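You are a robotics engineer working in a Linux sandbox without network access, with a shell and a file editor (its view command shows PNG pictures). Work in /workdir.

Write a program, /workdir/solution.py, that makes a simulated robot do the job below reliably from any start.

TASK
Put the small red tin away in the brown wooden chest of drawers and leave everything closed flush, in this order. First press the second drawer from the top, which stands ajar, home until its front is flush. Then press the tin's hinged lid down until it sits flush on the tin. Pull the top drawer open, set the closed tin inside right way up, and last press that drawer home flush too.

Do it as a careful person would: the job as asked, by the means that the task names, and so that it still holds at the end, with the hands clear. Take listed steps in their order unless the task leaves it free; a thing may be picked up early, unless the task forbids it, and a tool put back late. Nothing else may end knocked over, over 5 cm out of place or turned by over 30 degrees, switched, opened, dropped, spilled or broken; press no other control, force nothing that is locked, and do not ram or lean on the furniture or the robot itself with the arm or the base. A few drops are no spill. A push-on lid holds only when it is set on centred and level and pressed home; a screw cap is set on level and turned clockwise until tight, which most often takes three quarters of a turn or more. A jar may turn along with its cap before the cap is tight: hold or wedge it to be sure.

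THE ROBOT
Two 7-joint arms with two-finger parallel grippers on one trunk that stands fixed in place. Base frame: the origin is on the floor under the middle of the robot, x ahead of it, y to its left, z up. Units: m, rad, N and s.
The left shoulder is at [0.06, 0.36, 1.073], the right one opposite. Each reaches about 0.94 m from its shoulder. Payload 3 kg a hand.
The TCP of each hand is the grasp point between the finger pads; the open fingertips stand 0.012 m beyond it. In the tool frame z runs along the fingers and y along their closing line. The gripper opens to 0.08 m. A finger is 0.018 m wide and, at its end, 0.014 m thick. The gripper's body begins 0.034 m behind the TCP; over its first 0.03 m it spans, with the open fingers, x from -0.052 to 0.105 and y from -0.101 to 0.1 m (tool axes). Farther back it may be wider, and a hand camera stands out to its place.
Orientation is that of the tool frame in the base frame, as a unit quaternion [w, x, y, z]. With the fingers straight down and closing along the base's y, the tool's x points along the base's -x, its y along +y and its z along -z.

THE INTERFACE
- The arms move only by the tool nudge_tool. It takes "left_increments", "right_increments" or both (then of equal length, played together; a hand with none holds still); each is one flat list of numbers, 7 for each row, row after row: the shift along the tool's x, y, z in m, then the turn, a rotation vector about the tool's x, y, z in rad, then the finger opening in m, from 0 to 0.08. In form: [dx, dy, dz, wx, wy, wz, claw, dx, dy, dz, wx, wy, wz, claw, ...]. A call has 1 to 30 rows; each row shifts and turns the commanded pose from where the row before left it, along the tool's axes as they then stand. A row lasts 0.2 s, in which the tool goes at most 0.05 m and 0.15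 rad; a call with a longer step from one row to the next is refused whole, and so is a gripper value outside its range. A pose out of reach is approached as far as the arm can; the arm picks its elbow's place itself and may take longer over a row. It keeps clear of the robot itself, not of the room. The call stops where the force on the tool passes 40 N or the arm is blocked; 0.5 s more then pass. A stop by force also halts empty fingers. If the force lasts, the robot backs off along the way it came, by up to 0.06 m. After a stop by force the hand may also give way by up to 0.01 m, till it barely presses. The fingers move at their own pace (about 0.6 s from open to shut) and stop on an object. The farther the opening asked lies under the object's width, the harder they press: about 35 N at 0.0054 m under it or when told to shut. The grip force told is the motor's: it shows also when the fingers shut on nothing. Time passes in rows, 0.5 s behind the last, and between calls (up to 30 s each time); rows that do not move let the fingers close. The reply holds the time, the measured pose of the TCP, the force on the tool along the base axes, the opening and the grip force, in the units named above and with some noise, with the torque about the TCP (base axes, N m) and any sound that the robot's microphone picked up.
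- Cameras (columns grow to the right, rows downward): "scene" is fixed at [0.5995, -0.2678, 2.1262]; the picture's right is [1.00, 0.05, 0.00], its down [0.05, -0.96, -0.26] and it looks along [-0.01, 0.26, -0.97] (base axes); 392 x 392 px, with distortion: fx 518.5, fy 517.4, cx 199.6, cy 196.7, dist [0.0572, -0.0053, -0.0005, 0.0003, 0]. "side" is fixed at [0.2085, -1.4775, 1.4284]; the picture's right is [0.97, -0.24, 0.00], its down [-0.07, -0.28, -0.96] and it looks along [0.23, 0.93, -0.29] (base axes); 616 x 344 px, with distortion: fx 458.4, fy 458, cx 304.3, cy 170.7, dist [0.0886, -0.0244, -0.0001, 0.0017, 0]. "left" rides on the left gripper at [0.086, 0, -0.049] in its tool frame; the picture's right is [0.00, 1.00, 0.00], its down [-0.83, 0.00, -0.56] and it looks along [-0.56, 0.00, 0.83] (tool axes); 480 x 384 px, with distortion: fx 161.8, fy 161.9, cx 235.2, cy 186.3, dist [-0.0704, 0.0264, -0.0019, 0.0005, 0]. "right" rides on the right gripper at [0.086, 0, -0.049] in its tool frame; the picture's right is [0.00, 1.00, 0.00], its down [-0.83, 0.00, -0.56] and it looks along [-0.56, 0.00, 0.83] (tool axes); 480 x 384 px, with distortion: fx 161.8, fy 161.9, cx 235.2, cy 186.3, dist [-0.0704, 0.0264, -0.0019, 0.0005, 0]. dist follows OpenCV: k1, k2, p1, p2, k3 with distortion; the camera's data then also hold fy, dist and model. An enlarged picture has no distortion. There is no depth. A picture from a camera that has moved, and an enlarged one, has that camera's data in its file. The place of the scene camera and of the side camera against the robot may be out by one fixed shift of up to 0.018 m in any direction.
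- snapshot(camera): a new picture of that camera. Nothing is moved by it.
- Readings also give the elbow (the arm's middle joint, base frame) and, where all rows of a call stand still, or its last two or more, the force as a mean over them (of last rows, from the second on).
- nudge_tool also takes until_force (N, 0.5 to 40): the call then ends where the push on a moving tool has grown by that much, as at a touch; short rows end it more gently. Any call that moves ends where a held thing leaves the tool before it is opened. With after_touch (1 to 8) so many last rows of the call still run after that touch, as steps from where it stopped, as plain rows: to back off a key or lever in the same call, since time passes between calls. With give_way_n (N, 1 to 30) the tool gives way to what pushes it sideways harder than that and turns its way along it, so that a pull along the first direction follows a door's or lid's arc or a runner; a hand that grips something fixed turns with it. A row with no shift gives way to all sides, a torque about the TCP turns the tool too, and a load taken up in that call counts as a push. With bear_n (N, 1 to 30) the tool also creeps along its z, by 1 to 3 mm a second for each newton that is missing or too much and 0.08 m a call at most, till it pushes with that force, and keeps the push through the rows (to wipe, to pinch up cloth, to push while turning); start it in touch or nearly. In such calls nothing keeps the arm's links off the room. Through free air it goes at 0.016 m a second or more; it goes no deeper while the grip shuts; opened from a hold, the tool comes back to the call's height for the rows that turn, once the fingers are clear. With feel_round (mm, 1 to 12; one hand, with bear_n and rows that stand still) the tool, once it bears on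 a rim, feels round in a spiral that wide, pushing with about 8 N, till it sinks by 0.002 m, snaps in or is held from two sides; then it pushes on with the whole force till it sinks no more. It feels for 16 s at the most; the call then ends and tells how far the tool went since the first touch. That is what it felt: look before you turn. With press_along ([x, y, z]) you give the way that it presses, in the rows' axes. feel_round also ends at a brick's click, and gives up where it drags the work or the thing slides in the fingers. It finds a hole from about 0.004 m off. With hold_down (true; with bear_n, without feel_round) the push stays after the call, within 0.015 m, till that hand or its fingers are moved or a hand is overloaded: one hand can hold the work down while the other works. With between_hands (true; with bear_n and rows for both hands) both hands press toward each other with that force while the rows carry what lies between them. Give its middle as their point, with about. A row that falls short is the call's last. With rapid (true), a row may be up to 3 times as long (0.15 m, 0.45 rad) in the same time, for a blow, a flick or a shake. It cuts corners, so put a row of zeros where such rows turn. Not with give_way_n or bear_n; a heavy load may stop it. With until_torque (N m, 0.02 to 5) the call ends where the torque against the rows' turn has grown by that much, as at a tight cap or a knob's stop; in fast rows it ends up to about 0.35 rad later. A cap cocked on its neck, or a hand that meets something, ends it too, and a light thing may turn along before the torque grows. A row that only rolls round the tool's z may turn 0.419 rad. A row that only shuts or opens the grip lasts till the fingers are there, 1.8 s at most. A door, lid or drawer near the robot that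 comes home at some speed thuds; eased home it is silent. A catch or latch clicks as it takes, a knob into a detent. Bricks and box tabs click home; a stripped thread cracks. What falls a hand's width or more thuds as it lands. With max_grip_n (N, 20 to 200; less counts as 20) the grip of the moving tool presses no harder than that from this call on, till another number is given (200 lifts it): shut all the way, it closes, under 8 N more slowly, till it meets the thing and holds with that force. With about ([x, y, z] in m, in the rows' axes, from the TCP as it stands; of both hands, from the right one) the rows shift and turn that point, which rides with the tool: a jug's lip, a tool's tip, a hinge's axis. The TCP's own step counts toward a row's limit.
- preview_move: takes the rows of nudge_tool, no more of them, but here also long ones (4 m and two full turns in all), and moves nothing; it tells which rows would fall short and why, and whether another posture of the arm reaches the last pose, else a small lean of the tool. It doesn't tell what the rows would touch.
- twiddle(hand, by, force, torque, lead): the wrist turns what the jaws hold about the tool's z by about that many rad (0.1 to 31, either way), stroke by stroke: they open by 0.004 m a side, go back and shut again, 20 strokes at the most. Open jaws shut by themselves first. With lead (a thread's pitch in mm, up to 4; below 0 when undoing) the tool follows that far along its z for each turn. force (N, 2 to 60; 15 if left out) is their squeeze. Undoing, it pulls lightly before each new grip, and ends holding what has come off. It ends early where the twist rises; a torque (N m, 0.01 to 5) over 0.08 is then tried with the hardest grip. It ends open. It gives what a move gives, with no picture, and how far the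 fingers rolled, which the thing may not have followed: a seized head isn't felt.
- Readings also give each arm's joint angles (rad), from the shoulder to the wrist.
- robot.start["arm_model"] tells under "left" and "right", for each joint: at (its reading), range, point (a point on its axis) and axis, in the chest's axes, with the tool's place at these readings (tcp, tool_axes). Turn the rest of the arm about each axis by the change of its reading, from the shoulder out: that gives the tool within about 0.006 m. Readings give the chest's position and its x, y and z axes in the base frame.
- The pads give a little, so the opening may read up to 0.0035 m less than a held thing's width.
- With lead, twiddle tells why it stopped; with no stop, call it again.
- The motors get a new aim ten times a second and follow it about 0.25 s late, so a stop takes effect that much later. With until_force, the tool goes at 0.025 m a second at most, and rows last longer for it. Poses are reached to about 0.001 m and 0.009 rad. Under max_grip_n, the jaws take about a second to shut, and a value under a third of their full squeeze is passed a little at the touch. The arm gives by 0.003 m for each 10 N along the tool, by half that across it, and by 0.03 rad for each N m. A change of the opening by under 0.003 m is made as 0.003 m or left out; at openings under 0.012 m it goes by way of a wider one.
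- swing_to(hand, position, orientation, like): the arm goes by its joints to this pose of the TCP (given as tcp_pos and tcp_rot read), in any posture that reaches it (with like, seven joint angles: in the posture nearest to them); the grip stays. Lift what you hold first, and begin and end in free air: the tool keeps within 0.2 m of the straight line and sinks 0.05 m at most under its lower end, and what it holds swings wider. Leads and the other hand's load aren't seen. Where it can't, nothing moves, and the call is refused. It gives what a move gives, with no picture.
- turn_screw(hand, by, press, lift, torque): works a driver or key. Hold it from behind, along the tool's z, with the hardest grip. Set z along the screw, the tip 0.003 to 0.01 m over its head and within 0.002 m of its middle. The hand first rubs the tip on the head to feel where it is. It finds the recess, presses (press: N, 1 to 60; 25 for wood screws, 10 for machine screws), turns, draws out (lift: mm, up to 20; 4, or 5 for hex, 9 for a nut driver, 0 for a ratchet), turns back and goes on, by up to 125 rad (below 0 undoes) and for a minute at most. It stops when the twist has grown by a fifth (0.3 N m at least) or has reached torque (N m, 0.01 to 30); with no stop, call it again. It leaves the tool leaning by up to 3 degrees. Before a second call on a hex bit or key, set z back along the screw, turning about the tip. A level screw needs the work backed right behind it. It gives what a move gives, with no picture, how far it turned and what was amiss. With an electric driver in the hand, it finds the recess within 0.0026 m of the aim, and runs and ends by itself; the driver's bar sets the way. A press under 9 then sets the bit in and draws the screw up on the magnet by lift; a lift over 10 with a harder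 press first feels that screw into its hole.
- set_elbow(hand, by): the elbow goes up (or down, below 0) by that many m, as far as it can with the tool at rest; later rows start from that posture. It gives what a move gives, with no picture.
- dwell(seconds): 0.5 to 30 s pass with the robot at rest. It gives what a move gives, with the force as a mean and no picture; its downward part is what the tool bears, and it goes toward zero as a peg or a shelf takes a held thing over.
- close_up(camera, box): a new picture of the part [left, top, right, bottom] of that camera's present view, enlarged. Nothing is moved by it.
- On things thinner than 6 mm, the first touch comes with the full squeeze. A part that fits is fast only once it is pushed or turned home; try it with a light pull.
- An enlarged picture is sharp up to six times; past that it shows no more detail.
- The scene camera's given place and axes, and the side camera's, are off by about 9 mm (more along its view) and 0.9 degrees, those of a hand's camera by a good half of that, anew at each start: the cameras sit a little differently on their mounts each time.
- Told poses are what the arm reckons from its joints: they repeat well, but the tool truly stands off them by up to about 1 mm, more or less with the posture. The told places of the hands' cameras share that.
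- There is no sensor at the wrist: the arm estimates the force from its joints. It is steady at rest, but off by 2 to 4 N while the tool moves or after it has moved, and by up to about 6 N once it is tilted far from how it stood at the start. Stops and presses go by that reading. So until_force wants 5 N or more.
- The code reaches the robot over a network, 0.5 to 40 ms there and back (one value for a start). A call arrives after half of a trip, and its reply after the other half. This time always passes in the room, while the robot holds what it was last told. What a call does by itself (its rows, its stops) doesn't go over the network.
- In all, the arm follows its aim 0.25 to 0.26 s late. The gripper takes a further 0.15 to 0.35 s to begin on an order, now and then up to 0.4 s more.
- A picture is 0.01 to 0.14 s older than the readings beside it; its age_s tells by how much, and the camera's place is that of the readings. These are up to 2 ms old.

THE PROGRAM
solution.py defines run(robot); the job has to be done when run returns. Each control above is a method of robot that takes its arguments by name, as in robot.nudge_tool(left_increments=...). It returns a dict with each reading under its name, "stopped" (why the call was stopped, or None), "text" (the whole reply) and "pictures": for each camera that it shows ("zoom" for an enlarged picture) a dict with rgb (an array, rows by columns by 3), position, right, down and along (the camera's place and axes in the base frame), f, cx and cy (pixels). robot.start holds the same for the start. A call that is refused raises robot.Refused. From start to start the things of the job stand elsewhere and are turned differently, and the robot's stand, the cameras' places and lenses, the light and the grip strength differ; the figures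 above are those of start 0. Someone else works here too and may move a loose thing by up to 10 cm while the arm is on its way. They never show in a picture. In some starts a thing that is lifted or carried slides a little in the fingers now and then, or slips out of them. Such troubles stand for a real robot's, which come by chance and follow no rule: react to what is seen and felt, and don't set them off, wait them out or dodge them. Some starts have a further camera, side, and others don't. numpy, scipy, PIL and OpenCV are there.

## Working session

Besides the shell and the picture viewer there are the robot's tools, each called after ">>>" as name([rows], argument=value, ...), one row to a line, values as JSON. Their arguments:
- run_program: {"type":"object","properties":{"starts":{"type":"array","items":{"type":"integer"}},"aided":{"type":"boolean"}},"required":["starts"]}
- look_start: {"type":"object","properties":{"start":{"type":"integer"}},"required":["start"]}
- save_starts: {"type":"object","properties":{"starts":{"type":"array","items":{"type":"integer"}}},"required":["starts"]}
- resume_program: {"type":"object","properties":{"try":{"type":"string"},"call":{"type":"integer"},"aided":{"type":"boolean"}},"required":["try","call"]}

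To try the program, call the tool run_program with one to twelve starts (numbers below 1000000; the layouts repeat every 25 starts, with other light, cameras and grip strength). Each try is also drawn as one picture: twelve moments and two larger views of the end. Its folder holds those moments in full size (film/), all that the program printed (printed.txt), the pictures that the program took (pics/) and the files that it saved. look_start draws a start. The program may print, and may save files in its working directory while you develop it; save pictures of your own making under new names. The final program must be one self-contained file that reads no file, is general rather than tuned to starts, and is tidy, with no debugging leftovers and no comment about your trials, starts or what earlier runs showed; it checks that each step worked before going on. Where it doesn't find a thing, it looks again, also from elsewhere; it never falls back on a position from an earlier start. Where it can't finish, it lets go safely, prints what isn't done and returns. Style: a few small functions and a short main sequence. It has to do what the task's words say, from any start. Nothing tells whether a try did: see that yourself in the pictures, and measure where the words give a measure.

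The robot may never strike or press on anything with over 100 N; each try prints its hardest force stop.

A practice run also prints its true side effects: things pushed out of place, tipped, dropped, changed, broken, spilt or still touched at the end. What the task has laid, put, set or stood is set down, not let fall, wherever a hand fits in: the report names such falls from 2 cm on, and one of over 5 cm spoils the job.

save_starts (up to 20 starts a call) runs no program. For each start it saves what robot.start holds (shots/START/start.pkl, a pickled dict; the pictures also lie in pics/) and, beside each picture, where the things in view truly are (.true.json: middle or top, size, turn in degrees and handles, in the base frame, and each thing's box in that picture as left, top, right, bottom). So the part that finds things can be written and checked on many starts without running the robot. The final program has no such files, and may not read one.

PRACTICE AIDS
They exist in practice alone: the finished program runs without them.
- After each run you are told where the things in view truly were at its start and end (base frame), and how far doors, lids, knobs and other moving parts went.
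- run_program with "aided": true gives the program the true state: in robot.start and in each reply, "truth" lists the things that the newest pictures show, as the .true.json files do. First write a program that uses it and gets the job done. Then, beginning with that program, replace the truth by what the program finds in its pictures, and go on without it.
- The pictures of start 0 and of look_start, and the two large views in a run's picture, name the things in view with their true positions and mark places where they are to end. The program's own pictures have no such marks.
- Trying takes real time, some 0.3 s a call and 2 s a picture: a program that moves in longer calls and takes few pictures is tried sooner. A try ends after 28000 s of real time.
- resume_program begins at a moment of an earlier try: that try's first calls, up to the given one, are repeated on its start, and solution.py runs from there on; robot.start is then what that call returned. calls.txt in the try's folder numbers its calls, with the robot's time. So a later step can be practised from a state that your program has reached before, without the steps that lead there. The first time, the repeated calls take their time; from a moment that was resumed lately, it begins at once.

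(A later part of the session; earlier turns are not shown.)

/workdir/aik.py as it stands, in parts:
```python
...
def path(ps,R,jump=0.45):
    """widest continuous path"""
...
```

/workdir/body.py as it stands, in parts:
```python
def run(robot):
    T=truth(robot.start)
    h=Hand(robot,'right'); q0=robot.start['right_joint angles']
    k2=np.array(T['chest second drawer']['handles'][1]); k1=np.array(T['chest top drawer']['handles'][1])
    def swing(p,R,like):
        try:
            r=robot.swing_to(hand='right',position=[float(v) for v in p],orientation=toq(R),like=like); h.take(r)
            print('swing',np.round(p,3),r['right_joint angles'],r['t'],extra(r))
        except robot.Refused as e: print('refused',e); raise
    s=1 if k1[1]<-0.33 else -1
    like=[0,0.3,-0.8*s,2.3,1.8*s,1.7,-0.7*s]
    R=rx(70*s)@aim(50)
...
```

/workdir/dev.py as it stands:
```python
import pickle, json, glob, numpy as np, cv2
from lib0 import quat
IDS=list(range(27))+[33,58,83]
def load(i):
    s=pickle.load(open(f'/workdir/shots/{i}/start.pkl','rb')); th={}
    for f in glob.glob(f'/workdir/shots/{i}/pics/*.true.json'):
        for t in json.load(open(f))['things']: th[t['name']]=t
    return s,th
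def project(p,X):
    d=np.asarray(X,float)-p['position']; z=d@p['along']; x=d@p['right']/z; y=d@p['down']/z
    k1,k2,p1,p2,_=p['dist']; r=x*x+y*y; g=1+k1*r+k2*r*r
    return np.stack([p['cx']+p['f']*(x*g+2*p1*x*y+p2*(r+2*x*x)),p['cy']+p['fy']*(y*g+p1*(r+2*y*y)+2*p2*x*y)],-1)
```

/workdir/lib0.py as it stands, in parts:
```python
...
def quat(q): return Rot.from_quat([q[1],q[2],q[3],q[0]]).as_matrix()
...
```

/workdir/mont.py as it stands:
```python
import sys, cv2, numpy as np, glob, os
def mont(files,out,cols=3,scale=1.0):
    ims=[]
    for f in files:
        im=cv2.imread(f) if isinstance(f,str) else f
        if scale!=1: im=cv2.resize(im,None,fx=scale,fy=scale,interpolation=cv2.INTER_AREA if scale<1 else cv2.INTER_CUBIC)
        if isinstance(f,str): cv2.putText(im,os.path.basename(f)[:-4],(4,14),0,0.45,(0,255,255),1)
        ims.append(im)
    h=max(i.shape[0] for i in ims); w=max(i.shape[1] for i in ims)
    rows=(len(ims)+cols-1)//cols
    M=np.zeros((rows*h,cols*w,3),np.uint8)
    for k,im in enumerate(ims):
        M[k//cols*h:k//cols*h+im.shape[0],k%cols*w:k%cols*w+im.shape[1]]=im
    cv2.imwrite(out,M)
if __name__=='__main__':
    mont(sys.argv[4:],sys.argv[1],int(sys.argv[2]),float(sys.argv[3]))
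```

View /workdir/v/m.png

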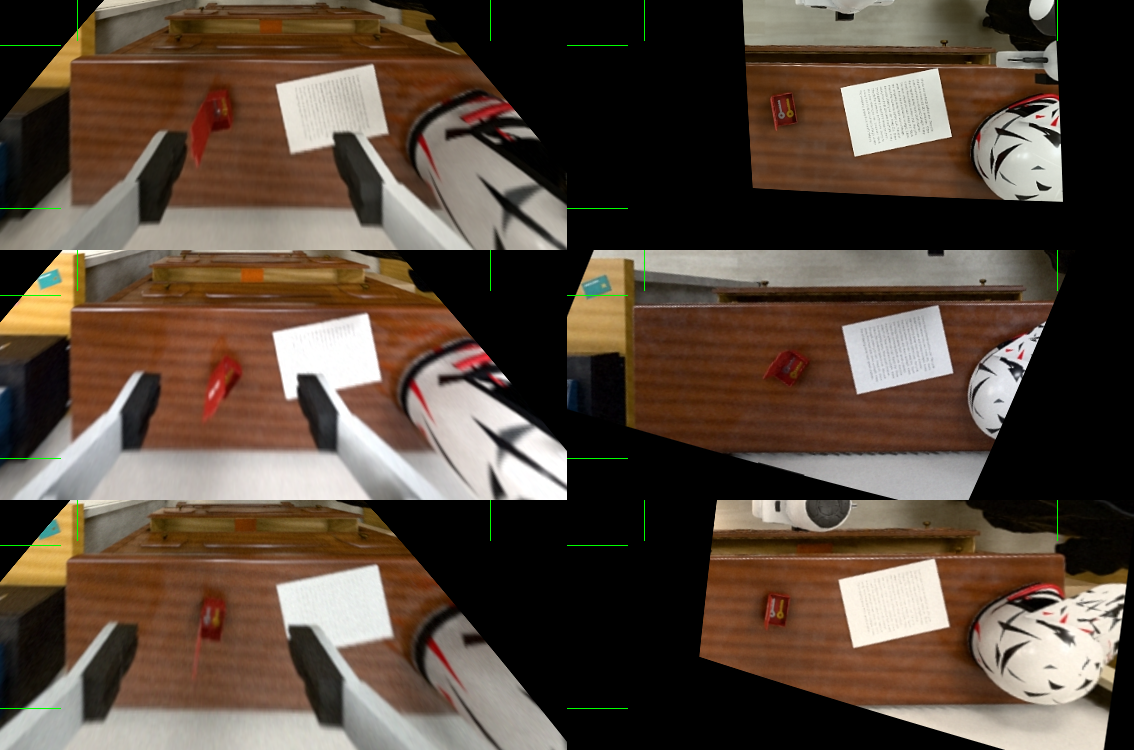

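```bash
cd /workdir; mkdir -p src; cat > src/10_head.py <<'E'
"""Put the red tin away in the top drawer of the chest and leave everything closed flush."""
import itertools

import cv2
import numpy as np
from scipy import ndimage
from scipy.optimize import minimize
from scipy.spatial.transform import Rotation

UP = np.array([0.0, 0.0, 1.0])

# The chest, in its own frame: origin on the floor under the middle of its front, x into it.
TOP_Z, TOP_FRONT, TOP_BACK, TOP_HALF = 0.98, -0.035, 0.415, 0.64
TOP_DRAWER_Z, SECOND_DRAWER_Z = 0.83, 0.63      # heights of the knobs
DRAWER_HALF, DRAWER_FLOOR_Z = 0.55, 0.754
KNOB_X, KNOB_Y, KNOB_RADIUS = -0.028, -0.43, 0.015

# The tin, in its own frame: origin under its middle, x along it, the hinge at +y.
TIN_HALF_X, TIN_HALF_Y, TIN_HEIGHT = 0.045, 0.03, 0.026
LID_THICK, TAB_HALF, TAB_OUT = 0.003, 0.02, 0.008

# The hand, in its tool frame.
OPEN, SHUT = 0.08, 0.0
PAD_SPAN, PAD_MIDDLE = 0.09, np.array([0.0, 0.0, 0.0026])   # the open pads as the camera sees them
FINGERTIPS = (-0.009, 0.009), (-0.014, 0.014), (0.012,)     # the end face of the shut fingers


class Failed(Exception):
    """A step that cannot be finished."""


def turn(axis, angle):
    return Rotation.from_euler(axis, angle).as_matrix()


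def corners(xs, ys, zs):
    return np.array(list(itertools.product(xs, ys, zs)), float)


E
cat > src/20_see.py <<'E'
# ---------------------------------------------------------------- seeing

class View:
    """A hand camera's picture, undistorted and white-balanced on the gripper's body."""

    def __init__(self, picture, offset):
        self.lens = np.array([[picture["f"], 0, picture["cx"]], [0, picture["fy"], picture["cy"]], [0, 0, 1]])
        self.axes = np.array([picture["right"], picture["down"], picture["along"]])
        self.position = np.array(picture["position"]) + offset
        rgb = cv2.undistort(picture["rgb"], self.lens, np.array(picture["dist"])).astype(np.float32)
        self.rgb = rgb / np.median(rgb[-14:-4, 170:310], axis=(0, 1))
        hue, self.saturation, self.value = cv2.split(cv2.cvtColor(self.rgb, cv2.COLOR_RGB2HSV))
        self.hue = (hue + 180) % 360 - 180

    def project(self, points):
        seen = (points - self.position) @ self.axes.T @ self.lens.T
        return seen[..., :2] / np.maximum(seen[..., 2:], 0.02)

    def ray(self, pixel):
        return np.linalg.solve(self.lens, [*pixel, 1.0]) @ self.axes

    def on_level(self, pixel, z):
        ray = self.ray(pixel)
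        return self.position + ray * (z - self.position[2]) / ray[2]

    def colour(self, low, high):
        """Per pixel: 1 for a hue between low and high, -1 for another hue, about 0 for grey or black."""
        inside = np.clip(np.minimum(self.hue - low, high - self.hue) / 4, -1, 1)
        vivid = np.clip((self.saturation - 0.25) / 0.15, 0, 1) * np.clip((self.value - 0.08) / 0.08, 0, 1)
        return vivid * inside - 0.2 * (1 - vivid)


def blobs(mask, least):
    """Middle (column, row) and area of each patch of the mask, the largest first."""
    _, _, stats, middles = cv2.connectedComponentsWithStats(mask.astype(np.uint8))
    found = [(middle, area) for middle, area in zip(middles[1:], stats[1:, cv2.CC_STAT_AREA]) if area >= least]
    return sorted(found, key=lambda blob: -blob[1])


def pad_middle(view):
    """Where the camera, placed as told, sees the middle between the open pads; None if they do not stand out."""
    smooth = cv2.GaussianBlur(view.rgb, (0, 0), 0.7)
    dark = (smooth.max(axis=2) < 0.4) & (smooth[..., 0] - smooth[..., 2] < 0.12)
    found = blobs(ndimage.binary_opening(dark, np.ones((3, 3))), 400)
    pads = [[b for b in found if np.hypot(b[0][0] - column, b[0][1] - 260) < 40] for column in (156, 316)]
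    if any(len(near) != 1 for near in pads) or abs(pads[0][0][1] / pads[1][0][1] - 1) > 0.2:
        return None
    a, b = (view.ray(near[0][0]) for near in pads)
    return view.position + (a + b) / 2 * PAD_SPAN / np.linalg.norm(a - b)


def overlap(views, maps, parts):
    """Sum of the colour maps over the outline of the parts, and the outline's area.

    Each part is (corners of a convex solid, solid or a hole); later parts hide earlier ones.
    """
    total = area = 0.0
    for view, colours in zip(views, maps):
        outlines = [view.project(points) for points, _ in parts]
        every = np.vstack(outlines)
        low = np.clip(every.min(axis=0) - 2, 0, np.array(colours.shape[::-1]) - 1).astype(int)
        high = np.clip(every.max(axis=0) + 3, low + 1, colours.shape[::-1]).astype(int)
        canvas = np.zeros((high - low)[::-1], np.uint8)
        for outline, (_, solid) in zip(outlines, parts):
            hull = cv2.convexHull(np.round((outline - low) * 16).astype(np.int32))
            cv2.fillConvexPoly(canvas, hull, 255 * solid, cv2.LINE_AA, 4)
        total += np.sum(canvas * colours[low[1]:high[1], low[0]:high[0]]) / 255
        area += canvas.sum() / 255
    return total, area


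def fit(views, hues, model, guesses, steps):
    """The model's parameters that best cover the colour in the views, and how well (1 is perfect)."""
    maps = [view.colour(*hues) for view in views]

    def cost(state):
        return -overlap(views, maps, model(state))[0]

    def improve(state, scale, effort):
        simplex = np.vstack([state, state + np.diag(steps) * scale])
        return minimize(cost, state, method="Nelder-Mead", options={"initial_simplex": simplex, "maxfev": effort}).x

    states = [np.array(guess, float) for guess in guesses]
    for keep, scale, effort in ((16, 1.0, 60), (4, -0.5, 150), (1, 0.2, 200)):
        states = [improve(state, scale, effort) for state in sorted(states, key=cost)[:keep]]
    total, area = overlap(views, maps, model(states[0]))
    return states[0], total / max(area, 1.0)


class Frame:
    """An upright frame: a point and a turn about the vertical."""

    def __init__(self, x, y, z, yaw):
        self.origin, self.yaw = np.array([x, y, z]), yaw
        self.axes = np.array([[np.cos(yaw), -np.sin(yaw), 0], [np.sin(yaw), np.cos(yaw), 0], [0, 0, 1]])

    def at(self, points):
        return self.origin + np.asarray(points) @ self.axes.T

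    def local(self, points):
        return (points - self.origin) @ self.axes


def chest_parts(state):
    x, y, yaw, ajar = state
    chest, z = Frame(x, y, 0, yaw), SECOND_DRAWER_Z
    parts = [(corners((0, TOP_BACK), (-0.6, 0.6), (0.02, TOP_Z - 0.03)), True),
             (corners((-ajar, 0), (-DRAWER_HALF, DRAWER_HALF), (z - 0.1, z + 0.09)), True),
             (corners((min(0.02 - ajar, 0), 0), (-0.52, 0.52), (z + 0.09,)), False),
             (corners((TOP_FRONT, TOP_BACK), (-TOP_HALF, TOP_HALF), (TOP_Z - 0.03, TOP_Z)), True)]
    return [(chest.at(points), solid) for points, solid in parts]


def knob_parts(middle, chest):
    ring = np.array([(0, np.cos(a), np.sin(a)) for a in np.arange(16) * np.pi / 8])
    head = np.vstack([ring * KNOB_RADIUS + (x, 0, 0) for x in (-0.004, 0.004)])
    stem = np.vstack([ring * 0.006 + (x, 0, 0) for x in (0, 0.02)])
    return [(middle + points @ chest.axes.T, True) for points in (head, stem)]


def on_lid(points, angle):
    """Points given as (along the hinge, out from it, above the lid's underside), in the tin's frame."""
    c, s = np.cos(angle), np.sin(angle)
    return np.asarray(points) @ np.array([[1, 0, 0], [0, -c, s], [0, s, c]]) + (0, TIN_HALF_Y, TIN_HEIGHT)


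def tin_parts(state, z):
    x, y, yaw, lid = state
    tin, lid, width = Frame(x, y, z, yaw), np.clip(lid, 0, 1.8), 2 * TIN_HALF_Y
    parts = [corners((-TIN_HALF_X, TIN_HALF_X), (-TIN_HALF_Y, TIN_HALF_Y), (0, TIN_HEIGHT)),
             on_lid(corners((-TIN_HALF_X, TIN_HALF_X), (0, width), (0, LID_THICK)), lid),
             on_lid(corners((-TAB_HALF, TAB_HALF), (width, width + TAB_OUT), (0, LID_THICK)), lid)]
    return [(tin.at(points), True) for points in parts]


E
cat > /tmp/t.py <<'E'
import sys,time; sys.path.insert(0,'/workdir')
from dev import load,IDS,quat
from mont import mont
exec(open('/workdir/src/10_head.py').read()+open('/workdir/src/20_see.py').read())
np.set_printoptions(precision=3,suppress=True,linewidth=170)
def draw(v,parts,m=None):
    im=np.clip(v.rgb[...,::-1]*170,0,255).astype(np.uint8).copy()
    if m is not None: im=np.repeat((m[...,None]*127+127).astype(np.uint8),3,2).copy()
    for p,_ in parts: cv2.polylines(im,[cv2.convexHull(np.round(v.project(p)*16).astype(np.int32))],True,(0,255,0),1,cv2.LINE_AA,4)
    return im
ims=[];E=[]
for i in IDS:
    s,th=load(i); p=s['pictures']['right']; v=View(p,0); R=quat(s['right_tcp_rot'])
    off=s['right_tcp_pos']+R@PAD_MIDDLE-pad_middle(v); v=View(p,off)
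    t0=time.time()
    st,q=fit([v],(8,33),chest_parts,[(x,y,0,0.08) for x in np.arange(0.5,0.91,0.05) for y in np.arange(-0.4,0.41,0.1)],(0.03,0.05,0.05,0.03))
    c=th['chest top drawer']['centre']; tr=np.array([c[0]-0.144,c[1],0,0.08]); t1=time.time()
    t=th['key tin']; tt=np.array([*t['centre'][:2],np.radians(t['yaw']),np.pi/2])
    g=tt[:2]+0.01
    s2,q2=fit([v],(-25,13),lambda x:tin_parts(x,0.98),[(*g,a,l) for a in np.arange(12)*np.pi/6 for l in(0,0.8,1.57)],(0.01,0.01,0.25,0.3))
    e=s2-tt; e[2]=(e[2]+np.pi)%(2*np.pi)-np.pi; E.append(np.r_[st-tr,q,e,q2])
    if i in (0,6,8): ims+= [draw(v,chest_parts(tr),v.colour(8,33))]
    if i<8 or abs(e[2])>0.2: print(i,st-tr,round(q,2),e,round(q2,2),round(t1-t0,1),round(time.time()-t1,1))
E=np.array(E); print(E.mean(0),E.std(0),E.min(0),E.max(0),sep='\n')
mont(ims,'v/m.png',3,1)
E
python3 /tmp/t.py
```

```text
0 [ 0.002 -0.009  0.006  0.006] 0.59 [ 0.001 -0.    -0.033 -0.067] 0.66 1.6 0.6
1 [ 0.011 -0.032  0.005  0.009] 0.54 [ 0.009 -0.    -0.002 -0.144] 0.84 1.0 0.6
2 [-0.    -0.015  0.     0.011] 0.53 [-0.003 -0.002 -0.016 -0.043] 0.68 1.0 0.6
3 [ 0.01  -0.006 -0.009  0.009] 0.55 [0.005 0.001 0.173 0.154] 0.35 1.0 0.6
4 [-0.006 -0.012 -0.005 -0.   ] 0.65 [-0.003  0.     0.012  0.661] 0.79 1.1 0.6
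5 [ 0.038 -0.045 -0.012  0.04 ] 0.55 [ 0.003 -0.002  0.01  -0.049] 0.83 1.1 0.6
6 [ 0.001 -0.036 -0.004  0.002] 0.61 [ 0.001 -0.005 -3.117 -1.113] 0.77 1.0 0.7
7 [-0.003 -0.018  0.002 -0.002] 0.6 [-0.     0.001  0.024 -0.037] 0.49 1.3 0.7
15 [-0.    -0.036 -0.002  0.001] 0.58 [ 0.002  0.007  0.299 -0.288] 0.75 1.4 0.7
16 [ 0.002 -0.022  0.007  0.002] 0.58 [ 0.001 -0.002 -3.128 -0.777] 0.89 0.9 0.4
19 [ 0.001 -0.018  0.005  0.005] 0.61 [ 0.008  0.014  0.441 -0.485] 0.63 0.9 0.4
[ 0.003 -0.022  0.002  0.005  0.582  0.002 -0.    -0.168 -0.129  0.698]
[0.008 0.01  0.006 0.007 0.03  0.004 0.004 0.796 0.362 0.144]
[-0.009 -0.045 -0.012 -0.002  0.53  -0.005 -0.005 -3.128 -1.279  0.346]
[ 0.038 -0.006  0.012  0.04   0.648  0.011  0.014  0.441  0.661  0.92 ]
```

View /workdir/v/m.png

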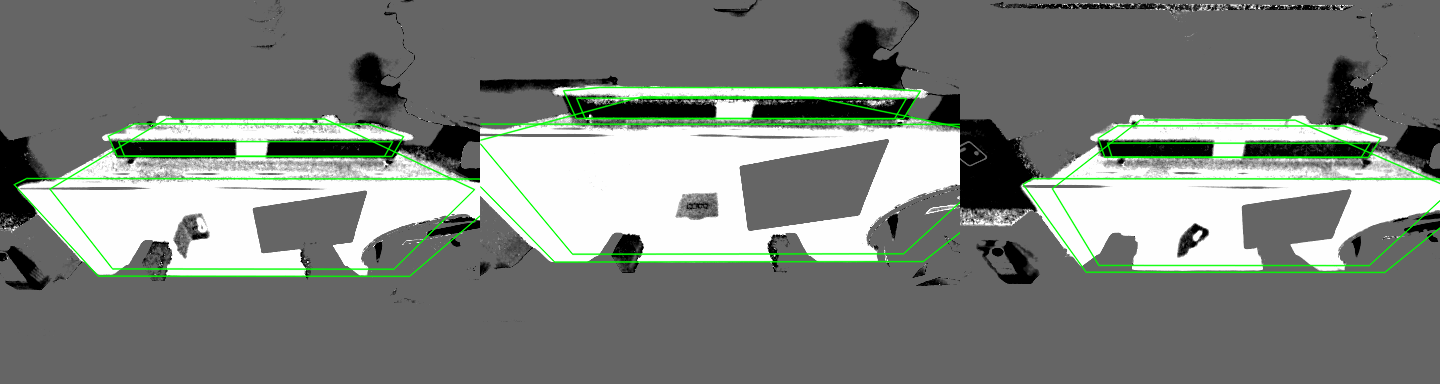

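```bash
cd /workdir; cat > src/30_hand.py <<'E'
# ---------------------------------------------------------------- moving

class Hand:
    """One arm with its gripper and camera, moved by poses in the base frame."""

    def __init__(self, robot, side):
        self.robot, self.side = robot, side
        self.shoulder = np.array(robot.start["arm_model"][side]["point"][1]) + robot.start["chest position"]
        self.claw, self.clicks, self.camera_offset = OPEN, 0, None
        self.read(robot.start)

    def read(self, reply):
        w, x, y, z = reply[self.side + "_tcp_rot"]
        self.rot = Rotation.from_quat([x, y, z, w]).as_matrix()
        self.pos = np.array(reply[self.side + "_tcp_pos"])
        self.force = np.array(reply[self.side + "_force"])
        self.opening = reply[self.side + "_opening"]
        self.stopped = reply["stopped"]
        self.clicks += "click" in reply["text"]

    def send(self, rows, **options):
        for first in range(0, len(rows), 30):
            flat = [float(value) for row in rows[first:first + 30] for value in row]
            self.read(self.robot.nudge_tool(**{self.side + "_increments": flat}, **options))
            if self.stopped:
                return

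    def follow(self, points, rot=None, step=0.04, **options):
        """Go through the points in straight lines, reaching the orientation rot at the first."""
        here, axes, rows = self.pos, self.rot, []
        twist = Rotation.from_matrix(axes.T @ (axes if rot is None else rot)).as_rotvec()
        for point in points:
            count = int(max(np.linalg.norm(point - here) / step, np.linalg.norm(twist) / 0.12)) + 1
            for _ in range(count):
                rows.append([*(point - here) @ axes / count, *twist / count, self.claw])
                axes = axes @ Rotation.from_rotvec(twist / count).as_matrix()
            here, twist = point, np.zeros(3)
        self.send(rows, **options)

    def move(self, pos, rot=None, step=0.04):
        """Go straight to a pose through free air, and make sure of being there."""
        rot = self.rot if rot is None else rot
        for slack in (0.002, 0.002, 0.006):
            self.follow([pos], rot, step)
            if self.stopped:
                raise Failed(f"the {self.side} arm was stopped on its way: {self.stopped}")
            if np.linalg.norm(self.pos - pos) < slack and np.linalg.norm(self.rot - rot) < 15 * slack:
                return
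        raise Failed(f"the {self.side} arm does not reach {np.round(pos, 3)}")

    def feel(self, pos, force=6, step=0.004):
        """Go toward pos until something is touched; tell whether it was."""
        self.follow([pos], step=step, until_force=force)
        return bool(self.stopped)

    def swing(self, pos, rot, posture):
        """Rise over everything on the chest, then go to a pose in the given posture of the arm."""
        if self.pos[2] < CLEAR_Z - 0.01:
            self.move(np.array([*self.pos[:2], CLEAR_Z]))
        x, y, z, w = Rotation.from_matrix(rot).as_quat().tolist()
        self.read(self.robot.swing_to(hand=self.side, position=pos.tolist(), orientation=[w, x, y, z], like=posture))
        if self.stopped:
            raise Failed(f"the {self.side} arm was stopped in a swing: {self.stopped}")

    def grip(self, opening):
        self.claw = opening
        self.send([[0, 0, 0, 0, 0, 0, opening]] * 2)

    def look(self):
        picture = self.robot.snapshot(camera=self.side)["pictures"][self.side]
        return View(picture, np.zeros(3) if self.camera_offset is None else self.rot @ self.camera_offset)

    def distance(self, pos):
        return np.linalg.norm((pos - self.shoulder)[:2])

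    def downward(self, pos, yaw):
        """Fingers down and turned by yaw, leaning out from the shoulder no more than it takes to reach pos."""
        dx, dy, dz = pos - self.shoulder
        for lean in np.radians(np.arange(0, 41, 2)):
            wrist = complex(np.hypot(dx, dy), dz) - complex(*WRIST_TO_TCP) * np.exp(1j * lean)
            if abs(wrist) < WRIST_REACH:
                break
        bearing = np.arctan2(dy, dx)
        return turn("z", bearing) @ turn("y", -lean) @ turn("z", yaw - bearing) @ DOWN


def sideways(chest, side, roll, lean):
    """Fingers toward the chest's front, with the wrist to their right (side 1) or left (side -1)."""
    return chest.axes @ turn("x", side * np.radians(roll)) @ turn("y", -np.radians(lean)) @ DOWN


def side_posture(side):
    return [0.0, 0.3, -0.8 * side, 2.3, 1.8 * side, 1.7, -0.7 * side]


def park(hand):
    hand.swing(hand.shoulder + (0.28, 0.0, 0.25), DOWN, DOWN_POSTURE)


def slide(hand, direction, distance, resting_force):
    """One step along a drawer's runner, yielding to sideways forces; tell how far the hand got."""
    before, load = hand.pos, hand.force - resting_force
    aside = np.clip((load - direction * (load @ direction)) * 0.00015, -0.002, 0.002)
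    hand.follow([hand.pos + direction * distance + aside], step=0.009)
    return (hand.pos - before) @ direction


E
python3 - <<'E'
s=open('/workdir/src/10_head.py').read()
s=s.replace('''OPEN, SHUT = 0.08, 0.0
''','''OPEN, SHUT = 0.08, 0.0
DOWN = np.diag([-1.0, 1.0, -1.0])
DOWN_POSTURE = [0.0, -0.2, 0.0, 2.0, 0.0, 1.4, 0.0]
WRIST_TO_TCP, WRIST_REACH = (0.088, -0.207), 0.705          # (outward, up) with the fingers down
UPRIGHT_REACH = 0.765                                       # for taking the tin with the fingers down
CLEAR_Z = TOP_Z + 0.19
''')
s=s.replace('''UP = np.array([0.0, 0.0, 1.0])
''','''UP = np.array([0.0, 0.0, 1.0])
RED, BROWN, BRASS = (-25, 13), (8, 36), (38, 75)    # hues in degrees
''')
open('/workdir/src/10_head.py','w').write(s)
E
cat > src/40_find.py <<'E'
# ---------------------------------------------------------------- finding things

def calibrate(hand):
    """Find how far the hand's camera sits off its told place, from where it sees the open pads."""
    hand.grip(OPEN)
    for aside, lean in ((0.0, 0.0), (0.0, 0.3), (0.15, 0.3), (-0.15, 0.0), (0.0, -0.3)):
        hand.move(np.array([0.42, hand.shoulder[1] / 2 + aside, 1.32]), turn("y", -lean) @ DOWN)
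        seen = pad_middle(hand.look())
        if seen is not None:
            hand.camera_offset = PAD_MIDDLE - (seen - hand.pos) @ hand.rot
            return
    raise Failed(f"the {hand.side} camera does not show its fingers")


def find_chest(hand):
    """The chest's frame, and how far its second drawer stands out."""
    guesses = [(x, y, 0, 0.08) for x in np.arange(0.5, 0.91, 0.05) for y in np.arange(-0.4, 0.41, 0.1)]
    views = []
    for spot in ((0.42, -0.18, 1.32), (0.30, -0.45, 1.30), (0.35, 0.0, 1.25), (0.30, -0.25, 1.40)):
        hand.move(np.array(spot), DOWN)
        views.append(hand.look())
        if len(views) >= 2:
            (x, y, yaw, ajar), quality = fit(views, BROWN, chest_parts, guesses, (0.03, 0.05, 0.05, 0.03))
            if quality > 0.4:
                return Frame(x, y, 0, yaw), ajar
    raise Failed("the chest was not found")


def find_knob(hand, chest, rot):
    """The middle of the top drawer's right knob, from two sides."""
    knob = chest.at((KNOB_X, KNOB_Y, TOP_DRAWER_Z))
    for back in (0.0, 0.03, 0.06):
        views = []
        for offset in ((-0.09 - back, 0, 0.07), (-0.07 - back, 0, -0.01)):
            hand.move(knob + chest.axes @ offset, rot)
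            views.append(hand.look())
        guesses = knob + corners((0,), np.arange(-0.07, 0.071, 0.01), np.arange(-0.02, 0.021, 0.01)) @ chest.axes.T
        middle, quality = fit(views, BRASS, lambda state: knob_parts(state, chest), guesses, (0.006,) * 3)
        if quality > 0.4:
            return middle
    raise Failed("the top drawer's knob was not found")


def tin_in(view, chest, z):
    """The tin's frame and lid angle, if the view shows it standing at the height z."""
    spots = [view.on_level(middle, z + TIN_HEIGHT) for middle, _ in blobs(view.colour(*RED) > 0.3, 40)[:6]]
    spots = [spot for spot in spots if abs(chest.local(spot)[1]) < TOP_HALF and -0.1 < chest.local(spot)[0] < TOP_BACK + 0.1]
    if not spots:
        return None
    guesses = [(x, y, yaw, lid) for x, y, _ in spots for yaw in np.arange(12) * np.pi / 6 for lid in (0.05, 0.8, 1.55)]
    (x, y, yaw, lid), quality = fit([view], RED, lambda state: tin_parts(state, z), guesses, (0.01, 0.01, 0.25, 0.3))
    return (Frame(x, y, z, yaw), max(lid, 0.0)) if quality > 0.3 else None


def search_tin(hand, chest):
    """Look along the chest's top for the tin."""
    for y in (-0.2, 0.05, -0.45):
        spot = chest.at((-0.05, y, TOP_Z + 0.24))
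        spot[1] = np.clip(spot[1], hand.shoulder[1] - 0.35, hand.shoulder[1] + 0.35)
        hand.move(spot, hand.downward(spot, 0.0))
        found = tin_in(hand.look(), chest, TOP_Z)
        if found:
            return found[0]
    raise Failed("the tin was not found")


def working_yaw(hand, tin):
    """The hand's turn that puts its closing line across the tin and its camera on the robot's side."""
    return (tin.yaw + np.pi / 2) % np.pi - np.pi / 2


def hover(hand, chest, tin):
    """Go over the tin and look, until it is found where it was expected; give its frame and lid angle."""
    for _ in range(6):
        spot = tin.at((0, 0, 0.13))
        hand.move(spot, hand.downward(spot, working_yaw(hand, tin)))
        found = tin_in(hand.look(), chest, TOP_Z)
        if not found:
            tin = search_tin(hand, chest)
        elif np.linalg.norm(found[0].origin - tin.origin) < 0.025 and abs(np.sin(found[0].yaw - tin.yaw)) < 0.35:
            return found
        else:
            tin = found[0]
    raise Failed("the tin was not seen clearly")


E
cat > src/50_steps.py <<'E'
# ---------------------------------------------------------------- the steps

def press_spot(chest):
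    """Where along the chest's front the right hand presses: clear of the knobs and easy to reach."""
    return np.clip(chest.local(np.array([chest.origin[0], -0.15, 0]))[1], KNOB_Y + 0.08, 0.25)


def face_front(hand, chest, out):
    """Bring the shut fingers before the top drawer, clear of a drawer that stands out that far."""
    hand.grip(SHUT)
    spot = chest.at((-out - 0.06, press_spot(chest), TOP_DRAWER_Z))
    hand.swing(np.array([*spot[:2], CLEAR_Z]), sideways(chest, -1, 70, 55), side_posture(-1))
    hand.move(spot)


def feel_front(hand, chest):
    """Touch the shut top drawer and move the chest's frame to its front; give the TCP's place at a flush front."""
    back = hand.pos
    hand.move(chest.at((-0.06, *chest.local(back)[1:])))
    if not hand.feel(hand.pos + chest.axes[:, 0] * 0.1):
        raise Failed("the chest's front was not felt")
    tip = np.max(corners(*FINGERTIPS) @ hand.rot.T @ chest.axes[:, 0])
    chest.origin += chest.axes[:, 0] * (chest.local(hand.pos)[0] + tip)
    hand.move(back)
    return -tip


def press_drawer(hand, chest, z, flush):
    """Press the drawer at the height z in until it goes no farther, level with the other fronts."""
    inward, start = chest.axes[:, 0], np.array([*hand.pos[:2], z])
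    hand.move(start)
    resting_force = hand.force
    hand.feel(chest.at((flush + 0.005, *chest.local(start)[1:])))
    home = False
    for _ in range(45):
        step = np.clip(flush - chest.local(hand.pos)[0] - 0.004, 0.003, 0.025)
        moved = slide(hand, inward, step, resting_force)
        home = flush - chest.local(hand.pos)[0] < 0.002 and moved < 0.001
        if home or hand.stopped:
            break
    hand.move(chest.at((-0.12, *chest.local(start)[1:])))
    if not home:
        raise Failed("the drawer does not go home")


def fingertip_on_lid(tin, rot, out, angle):
    """The TCP's place when the front edge of the shut fingertips lies on the lid, that far out from the hinge."""
    tips = corners(*FINGERTIPS) @ rot.T @ tin.axes
    edge = tips[np.argsort(tips[:, 1])[:2]].mean(axis=0)
    normal = np.array([0, np.sin(angle), np.cos(angle)])
    return tin.at(on_lid((0, out, LID_THICK), angle) - edge - normal * np.min((tips - edge) @ normal))


def fold_lid(hand, tin, lid):
    """Push the lid over from behind, along its arc, until it is nearly shut."""
    behind = tin.at(on_lid((0, 0.06, 0.035), lid)) + UP * 0.02
    rot = hand.downward(behind, working_yaw(hand, tin))
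    angles = np.linspace(lid + 0.25, 0.12, 14)
    path = [fingertip_on_lid(tin, rot, np.interp(a, (0.7, 1.5), (0.053, 0.06)), a) for a in angles]
    hand.move(np.array([*path[0][:2], max(tin.origin[2] + 0.12, path[0][2])]), rot)
    if not hand.feel(path[0]):
        hand.follow(path[1:], step=0.005)
    hand.move(hand.pos + UP * 0.03)


def press_lid(hand, tin):
    """Press on the lid's front until its catch takes; tell whether it did."""
    rot = hand.downward(tin.at((0, 0, 0.07)), working_yaw(hand, tin))
    shut, clicks = fingertip_on_lid(tin, rot, 0.055, 0.0), hand.clicks
    hand.move(shut + UP * 0.03, rot)
    resting_force = hand.force
    hand.feel(shut - UP * 0.005)
    while hand.clicks == clicks and hand.force[2] - resting_force[2] < 30 and hand.pos[2] > shut[2] - 0.004:
        hand.follow([hand.pos - UP * 0.0025])
        if hand.stopped:
            break
    hand.move(shut + UP * 0.03)
    return hand.clicks > clicks


def close_tin(hand, chest, tin):
    hand.grip(SHUT)
    for _ in range(7):
        tin, lid = hover(hand, chest, tin)
        if lid > 0.4:
            fold_lid(hand, tin, lid)
        elif press_lid(hand, tin):
            return tin
    raise Failed("the lid does not stay shut")


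def pull_drawer(hand, chest):
    """Pull the top drawer open by its right knob; tell how far it stands out."""
    knob = chest.at((KNOB_X, KNOB_Y, TOP_DRAWER_Z))
    side = 1 if knob[1] < hand.shoulder[1] + 0.03 else -1
    rot, outward = sideways(chest, side, 90, 45), -chest.axes[:, 0]
    hand.grip(OPEN)
    hand.swing(knob + outward * 0.09 + UP * (CLEAR_Z - knob[2]), rot, side_posture(side))
    knob = find_knob(hand, chest, rot)
    hand.move(knob + outward * 0.04)
    hand.feel(knob)
    resting_force = hand.force
    hand.grip(SHUT)
    out = 0.0
    while out < PULL - 0.003 and not hand.stopped and hand.opening > KNOB_RADIUS:
        out += slide(hand, outward, min(PULL - out, 0.03), resting_force)
    hand.follow([hand.pos + (hand.force - resting_force) * 0.0003])
    hand.grip(OPEN)
    hand.move(hand.pos - hand.rot[:, 2] * 0.04)
    return out


def draw_nearer(hand, tin):
    """Slide the shut tin toward the shoulder under a fingertip."""
    hand.grip(SHUT)
    above = tin.at((0, 0, TIN_HEIGHT + 0.035))
    hand.move(above, hand.downward(above, working_yaw(hand, tin)))
    shift = (hand.shoulder - above) * (1, 1, 0) * (1 - (UPRIGHT_REACH - 0.02) / hand.distance(above))
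    if hand.feel(above - UP * 0.03):
        pressed = hand.pos - UP * 0.003
        hand.follow([pressed, pressed + shift], step=0.006)
    hand.move(hand.pos + UP * 0.03)
    return Frame(*tin.origin + shift, tin.yaw)


def take_tin(hand, chest, tin):
    for _ in range(5):
        hand.grip(OPEN)
        tin, lid = hover(hand, chest, tin)
        if hand.distance(tin.origin) > UPRIGHT_REACH:
            tin = draw_nearer(hand, tin)
            continue
        grasp = tin.at((0, -TAB_OUT / 2, 0.016))
        hand.move(grasp + UP * 0.04, turn("z", working_yaw(hand, tin)) @ DOWN)
        if hand.feel(grasp):
            continue
        hand.grip(SHUT)
        hand.move(grasp + UP * 0.02, step=0.01)
        if hand.opening > 0.05:
            return
    raise Failed("the tin could not be picked up")


def set_down(hand, chest, out):
    spot = chest.at(((0.02 - out + TOP_FRONT) / 2 + 0.027, 0.0, DRAWER_FLOOR_Z + 0.016))
    hand.move(np.array([*spot[:2], hand.pos[2]]), chest.axes @ DOWN, step=0.025)
    hand.move(spot + UP * 0.025, step=0.025)
    hand.feel(spot - UP * 0.01)
    hand.grip(OPEN)
    hand.move(hand.pos + UP * 0.1)
    hand.look()


def run(robot):
    left, right = Hand(robot, "left"), Hand(robot, "right")
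    left.move(left.pos + UP * (1.32 - left.pos[2]))
    park(left)
    calibrate(right)
    chest, ajar = find_chest(right)
    face_front(right, chest, ajar)
    flush = feel_front(right, chest)
    press_drawer(right, chest, SECOND_DRAWER_Z + 0.03, flush)
    right.swing(np.array([0.5, -0.25, 1.22]), DOWN, DOWN_POSTURE)
    tin = search_tin(right, chest)
    tin = close_tin(right, chest, tin)
    out = pull_drawer(right, chest)
    right.swing(np.array([0.5, -0.25, 1.22]), DOWN, DOWN_POSTURE)
    take_tin(right, chest, tin)
    set_down(right, chest, out)
    face_front(right, chest, out)
    press_drawer(right, chest, TOP_DRAWER_Z, flush)
    park(right)
E
sed -i 's/^CLEAR_Z = TOP_Z + 0.19/CLEAR_Z = TOP_Z + 0.19\nPULL = 0.255/' src/10_head.py
cat > dbg.py <<'E'


# ======== development layer ========
import pickle as _pk, inspect as _ins, traceback as _tb
np.set_printoptions(precision=3, suppress=True, linewidth=200)
_LOG=[]; _T={}
def _who():
    return '/'.join([f.function for f in _ins.stack()[2:9] if f.function not in ('send','follow','run','_run','call','<module>','wrapped','<lambda>') and f.filename==_ins.stack()[0].filename][::-1])
class _Robot:
    def __init__(s,r): s._r=r; s.start=r.start; s.Refused=r.Refused; s.n=0
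    def __getattr__(s,name):
        f=getattr(s._r,name)
        def call(**kw):
            r=f(**kw); s.n+=1; w=_who()
            for t in r.get('truth',[]) or []:
                if 'centre' in t: _T[t['name']]=t
            if name in('snapshot','close_up'):
                _LOG.append(dict(who=w,n=s.n,reply={k:v for k,v in r.items() if k!='text'},truth=dict(_T),offsets={h.side:h.camera_offset for h in _HANDS}))
            elif name!='preview_move':
                side=kw.get('hand') or ('left' if 'left_increments' in kw else 'right')
                ex=[l[:110] for l in r['text'].split('\n') if not l.startswith(('left_','right_','chest','t:','right joints','left joints'))]
                print(f"#{s.n} t{r['t']} {w} {side[0]} p",np.array(r[side+'_tcp_pos']),'F',r[side+'_force'],'o',r[side+'_opening'],'q',' '.join('%.1f'%v for v in r[side+'_joint angles']),*ex)
            return r
        return call
_HANDS=[]
_hi=Hand.__init__
def _hinit(s,*a): _hi(s,*a); _HANDS.append(s)
Hand.__init__=_hinit
_fit=fit
def fit(views,hues,model,guesses,steps):
    st,q=_fit(views,hues,model,guesses,steps); tr=None
    if _T:
        if hues==BROWN and len(st)==4:
            c=_T['chest top drawer']['centre']; tr=np.array([c[0]-0.144,c[1],0,_T['chest second drawer']['now']])
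        elif hues==BRASS: tr=np.array(_T['chest top drawer']['handles'][1])
        elif hues==RED and 'key tin' in _T and len(st)==4:
            t=_T['key tin']; tr=np.array([*t['centre'][:2],np.radians(t['yaw']),np.radians(_T['key tin lid']['now'])])
    e=None
    if tr is not None:
        e=st-tr
        if hues==RED: e[2]=(e[2]+np.pi)%(2*np.pi)-np.pi
    print('FIT',_who(),st,'q %.2f'%q,'err',e)
    return (tr,1.0) if (USE_TRUTH and tr is not None) else (st,q)
_run=run
def run(robot):
    for t in robot.start.get('truth',[]) or []:
        if 'centre' in t: _T[t['name']]=t
    try: _run(_Robot(robot))
    except Exception: print('EXC',_tb.format_exc()[-900:])
    finally:
        _pk.dump(_LOG,open('log.pkl','wb')); print(' \n'*700)
E
cat > build.sh <<'E'
#!/bin/bash
# usage: build.sh final | dbg | truth
cd /workdir; cat src/*.py > solution.py
[ "$1" = dbg ] && { cat dbg.py; echo "USE_TRUTH=False"; } >> solution.py
[ "$1" = truth ] && { cat dbg.py; echo "USE_TRUTH=True"; } >> solution.py
python3 -m py_compile solution.py
E
chmod +x build.sh; ./build.sh truth
```

```text
(no output)
```

>>> run_program(starts=[0,19], aided=true)

```text
start 0: the program ran to its end; ended at 152 s after 99 calls; force stops 1, the hardest at 40 N; side effects: none; picture: runs/006_start0/film.png
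truly, at the start (base frame, m): chest second drawer middle [0.705, -0.06, 0.604], slid to 0.08 (shut 0.0, open 0.308); key tin lid middle [0.757, -0.285, 1.037], turned to 90.0 degrees (shut 0.0, open 100.0); chest top drawer middle [0.785, -0.06, 0.804], slid to 0.0 (shut 0.0, open 0.308); key tin middle [0.751, -0.254, 0.993], turned -170.0 degrees; motocross helmet middle [0.821, 0.446, 1.103], turned -128.0 degrees; letter middle [0.76, 0.08, 0.981], turned 12.0 degrees; door key middle [0.749, -0.241, 0.984], turned -170.0 degrees; door key middle [0.754, -0.267, 0.984], turned -170.0 degrees
truly, at the end (base frame, m): chest second drawer middle [0.785, -0.06, 0.604], slid to 0.0 (shut 0.0, open 0.308); key tin lid middle [0.788, -0.059, 0.782], turned to -0.0 degrees (shut 0.0, open 100.0); chest top drawer middle [0.785, -0.06, 0.804], slid to 0.0 (shut 0.0, open 0.308); key tin middle [0.788, -0.06, 0.767], turned -180.0 degrees; door key middle [0.788, -0.073, 0.758], turned -180.0 degrees; letter middle [0.76, 0.08, 0.981], turned 12.0 degrees; polishing cloth middle [0.85, -0.06, 0.555], its own corners [[0.697, 0.017, 0.555], [0.697, 0.012, 0.556], [0.999, 0.013, 0.556], [0.999, 0.013, 0.555]], 52% lying open
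truly, parts that move: chest second drawer slides from 0 (shut) to 308 (open) mm: 80 at the start, -0 to 80 on the way, 0 at the end; key tin lid turns from 0 (shut) to 100 (open) degrees: 90 at the start, -0 to 90 on the way, -0 at the end; chest top drawer slides from 0 (shut) to 308 (open) mm: 0 at the start, 0 to 255 on the way, 0 at the end; chest third drawer slides from 0 (shut) to 308 (open) mm: 0 at the start, 0 to 0 on the way, 0 at the end
 2.1 -1.8 1.3 1.5
#96 t148.9 press_drawer/slide r p [ 0.622 -0.15   0.83 ] F [-17.1, -0.7, 0.1] o 0.0 q 0.6 0.7 0.0 2.1 -1.8 1.3 1.5
#97 t149.6 press_drawer/slide r p [ 0.624 -0.15   0.83 ] F [-19.1, -2.3, -2.4] o 0.0 q 0.6 0.7 0.0 2.1 -1.8 1.3 1.5
#98 t150.6 press_drawer/slide r p [ 0.626 -0.15   0.83 ] F [-2.0, -0.6, -0.6] o 0.0101 q 0.6 0.7 0.0 2.1 -1.8 1.3 1.5 heard: thud stops so far: 1, the hardest at 40 N stopped in row 1 (right hand): the force on the tool passed its limit at 40 N (the readings are from after the
#99 t151.7 press_drawer/move r p [ 0.521 -0.151  0.83 ] F [1.5, 0.1, -0.9] o 0.0 q 0.7 0.5 0.1 2.3 -1.7 1.4 1.6 stops so far: 1, the hardest at 40 N
EXC Traceback (most recent call last):
  File "solution.py", line 594, in run
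    try: _run(_Robot(robot))
         ~~~~^^^^^^^^^^^^^^^
  File "solution.py", line 545, in run
    press_drawer(right, chest, TOP_DRAWER_Z, flush)
    ~~~~~~~~~~~~^^^^^^^^^^^^^^^^^^^^^^^^^^^^^^^^^^^
  File "solution.py", line 417, in press_drawer
    raise Failed("the drawer does not go home")
<run_path>.Failed: the drawer does not go home

start 19: the program ran to its end; ended at 73 s after 50 calls; force stops 1, the hardest at 40 N; side effects: none; picture: runs/006_start19/film.png
truly, at the start (base frame, m): chest second drawer middle [0.705, -0.06, 0.604], slid to 0.08 (shut 0.0, open 0.308); key tin lid middle [0.869, -0.186, 1.037], turned to 90.0 degrees (shut 0.0, open 100.0); chest top drawer middle [0.785, -0.06, 0.804], slid to 0.0 (shut 0.0, open 0.308); key tin middle [0.852, -0.213, 0.993], turned -32.0 degrees; motocross helmet middle [0.821, 0.446, 1.103], turned -128.0 degrees; letter middle [0.76, 0.08, 0.981], turned 12.0 degrees
truly, at the end (base frame, m): chest second drawer middle [0.785, -0.06, 0.604], slid to 0.0 (shut 0.0, open 0.308); key tin lid middle [0.848, -0.22, 1.008], turned to -0.0 degrees (shut 0.0, open 100.0); chest top drawer middle [0.785, -0.06, 0.804], slid to 0.0 (shut 0.0, open 0.308); key tin middle [0.849, -0.219, 0.993], turned -31.0 degrees; letter middle [0.76, 0.08, 0.981], turned 12.0 degrees
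truly, parts that move: chest second drawer slides from 0 (shut) to 308 (open) mm: 80 at the start, -0 to 80 on the way, 0 at the end; key tin lid turns from 0 (shut) to 100 (open) degrees: 90 at the start, -0 to 90 on the way, -0 at the end; chest top drawer slides from 0 (shut) to 308 (open) mm: 0 at the start, 0 to 0 on the way, 0 at the end; chest third drawer slides from 0 (shut) to 308 (open) mm: 0 at the start, 0 to 0 on the way, 0 at the end
arm is stretched; short by 0.016  stops so far: 1, the hardest at 40 N
#50 t72.8 pull_drawer/swing/move r p [ 0.838 -0.23   1.158] F [1.5, -0.7, 1.0] o 0.08 q 0.1 0.9 0.1 0.4 -0.1 1.6 0.7 right hand out of reach, approached as far as the arm can: row 1 (row 1: the arm is stretched; short by 0.012  stops so far: 1, the hardest at 40 N
EXC Traceback (most recent call last):
  File "solution.py", line 594, in run
    try: _run(_Robot(robot))
         ~~~~^^^^^^^^^^^^^^^
  File "solution.py", line 540, in run
    out = pull_drawer(right, chest)
  File "solution.py", line 472, in pull_drawer
    hand.swing(knob + outward * 0.09 + UP * (CLEAR_Z - knob[2]), rot, side_posture(side))
    ~~~~~~~~~~^^^^^^^^^^^^^^^^^^^^^^^^^^^^^^^^^^^^^^^^^^^^^^^^^^^^^^^^^^^^^^^^^^^^^^^^^^^
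  File "solution.py", line 240, in swing
    self.move(np.array([*self.pos[:2], CLEAR_Z]))
    ~~~~~~~~~^^^^^^^^^^^^^^^^^^^^^^^^^^^^^^^^^^^^
  File "solution.py", line 230, in move
    raise Failed(f"the {self.side} arm does not reach {np.round(pos, 3)}")
<run_path>.Failed: the right arm does not reach [ 0.84 -0.23  1.17]
```

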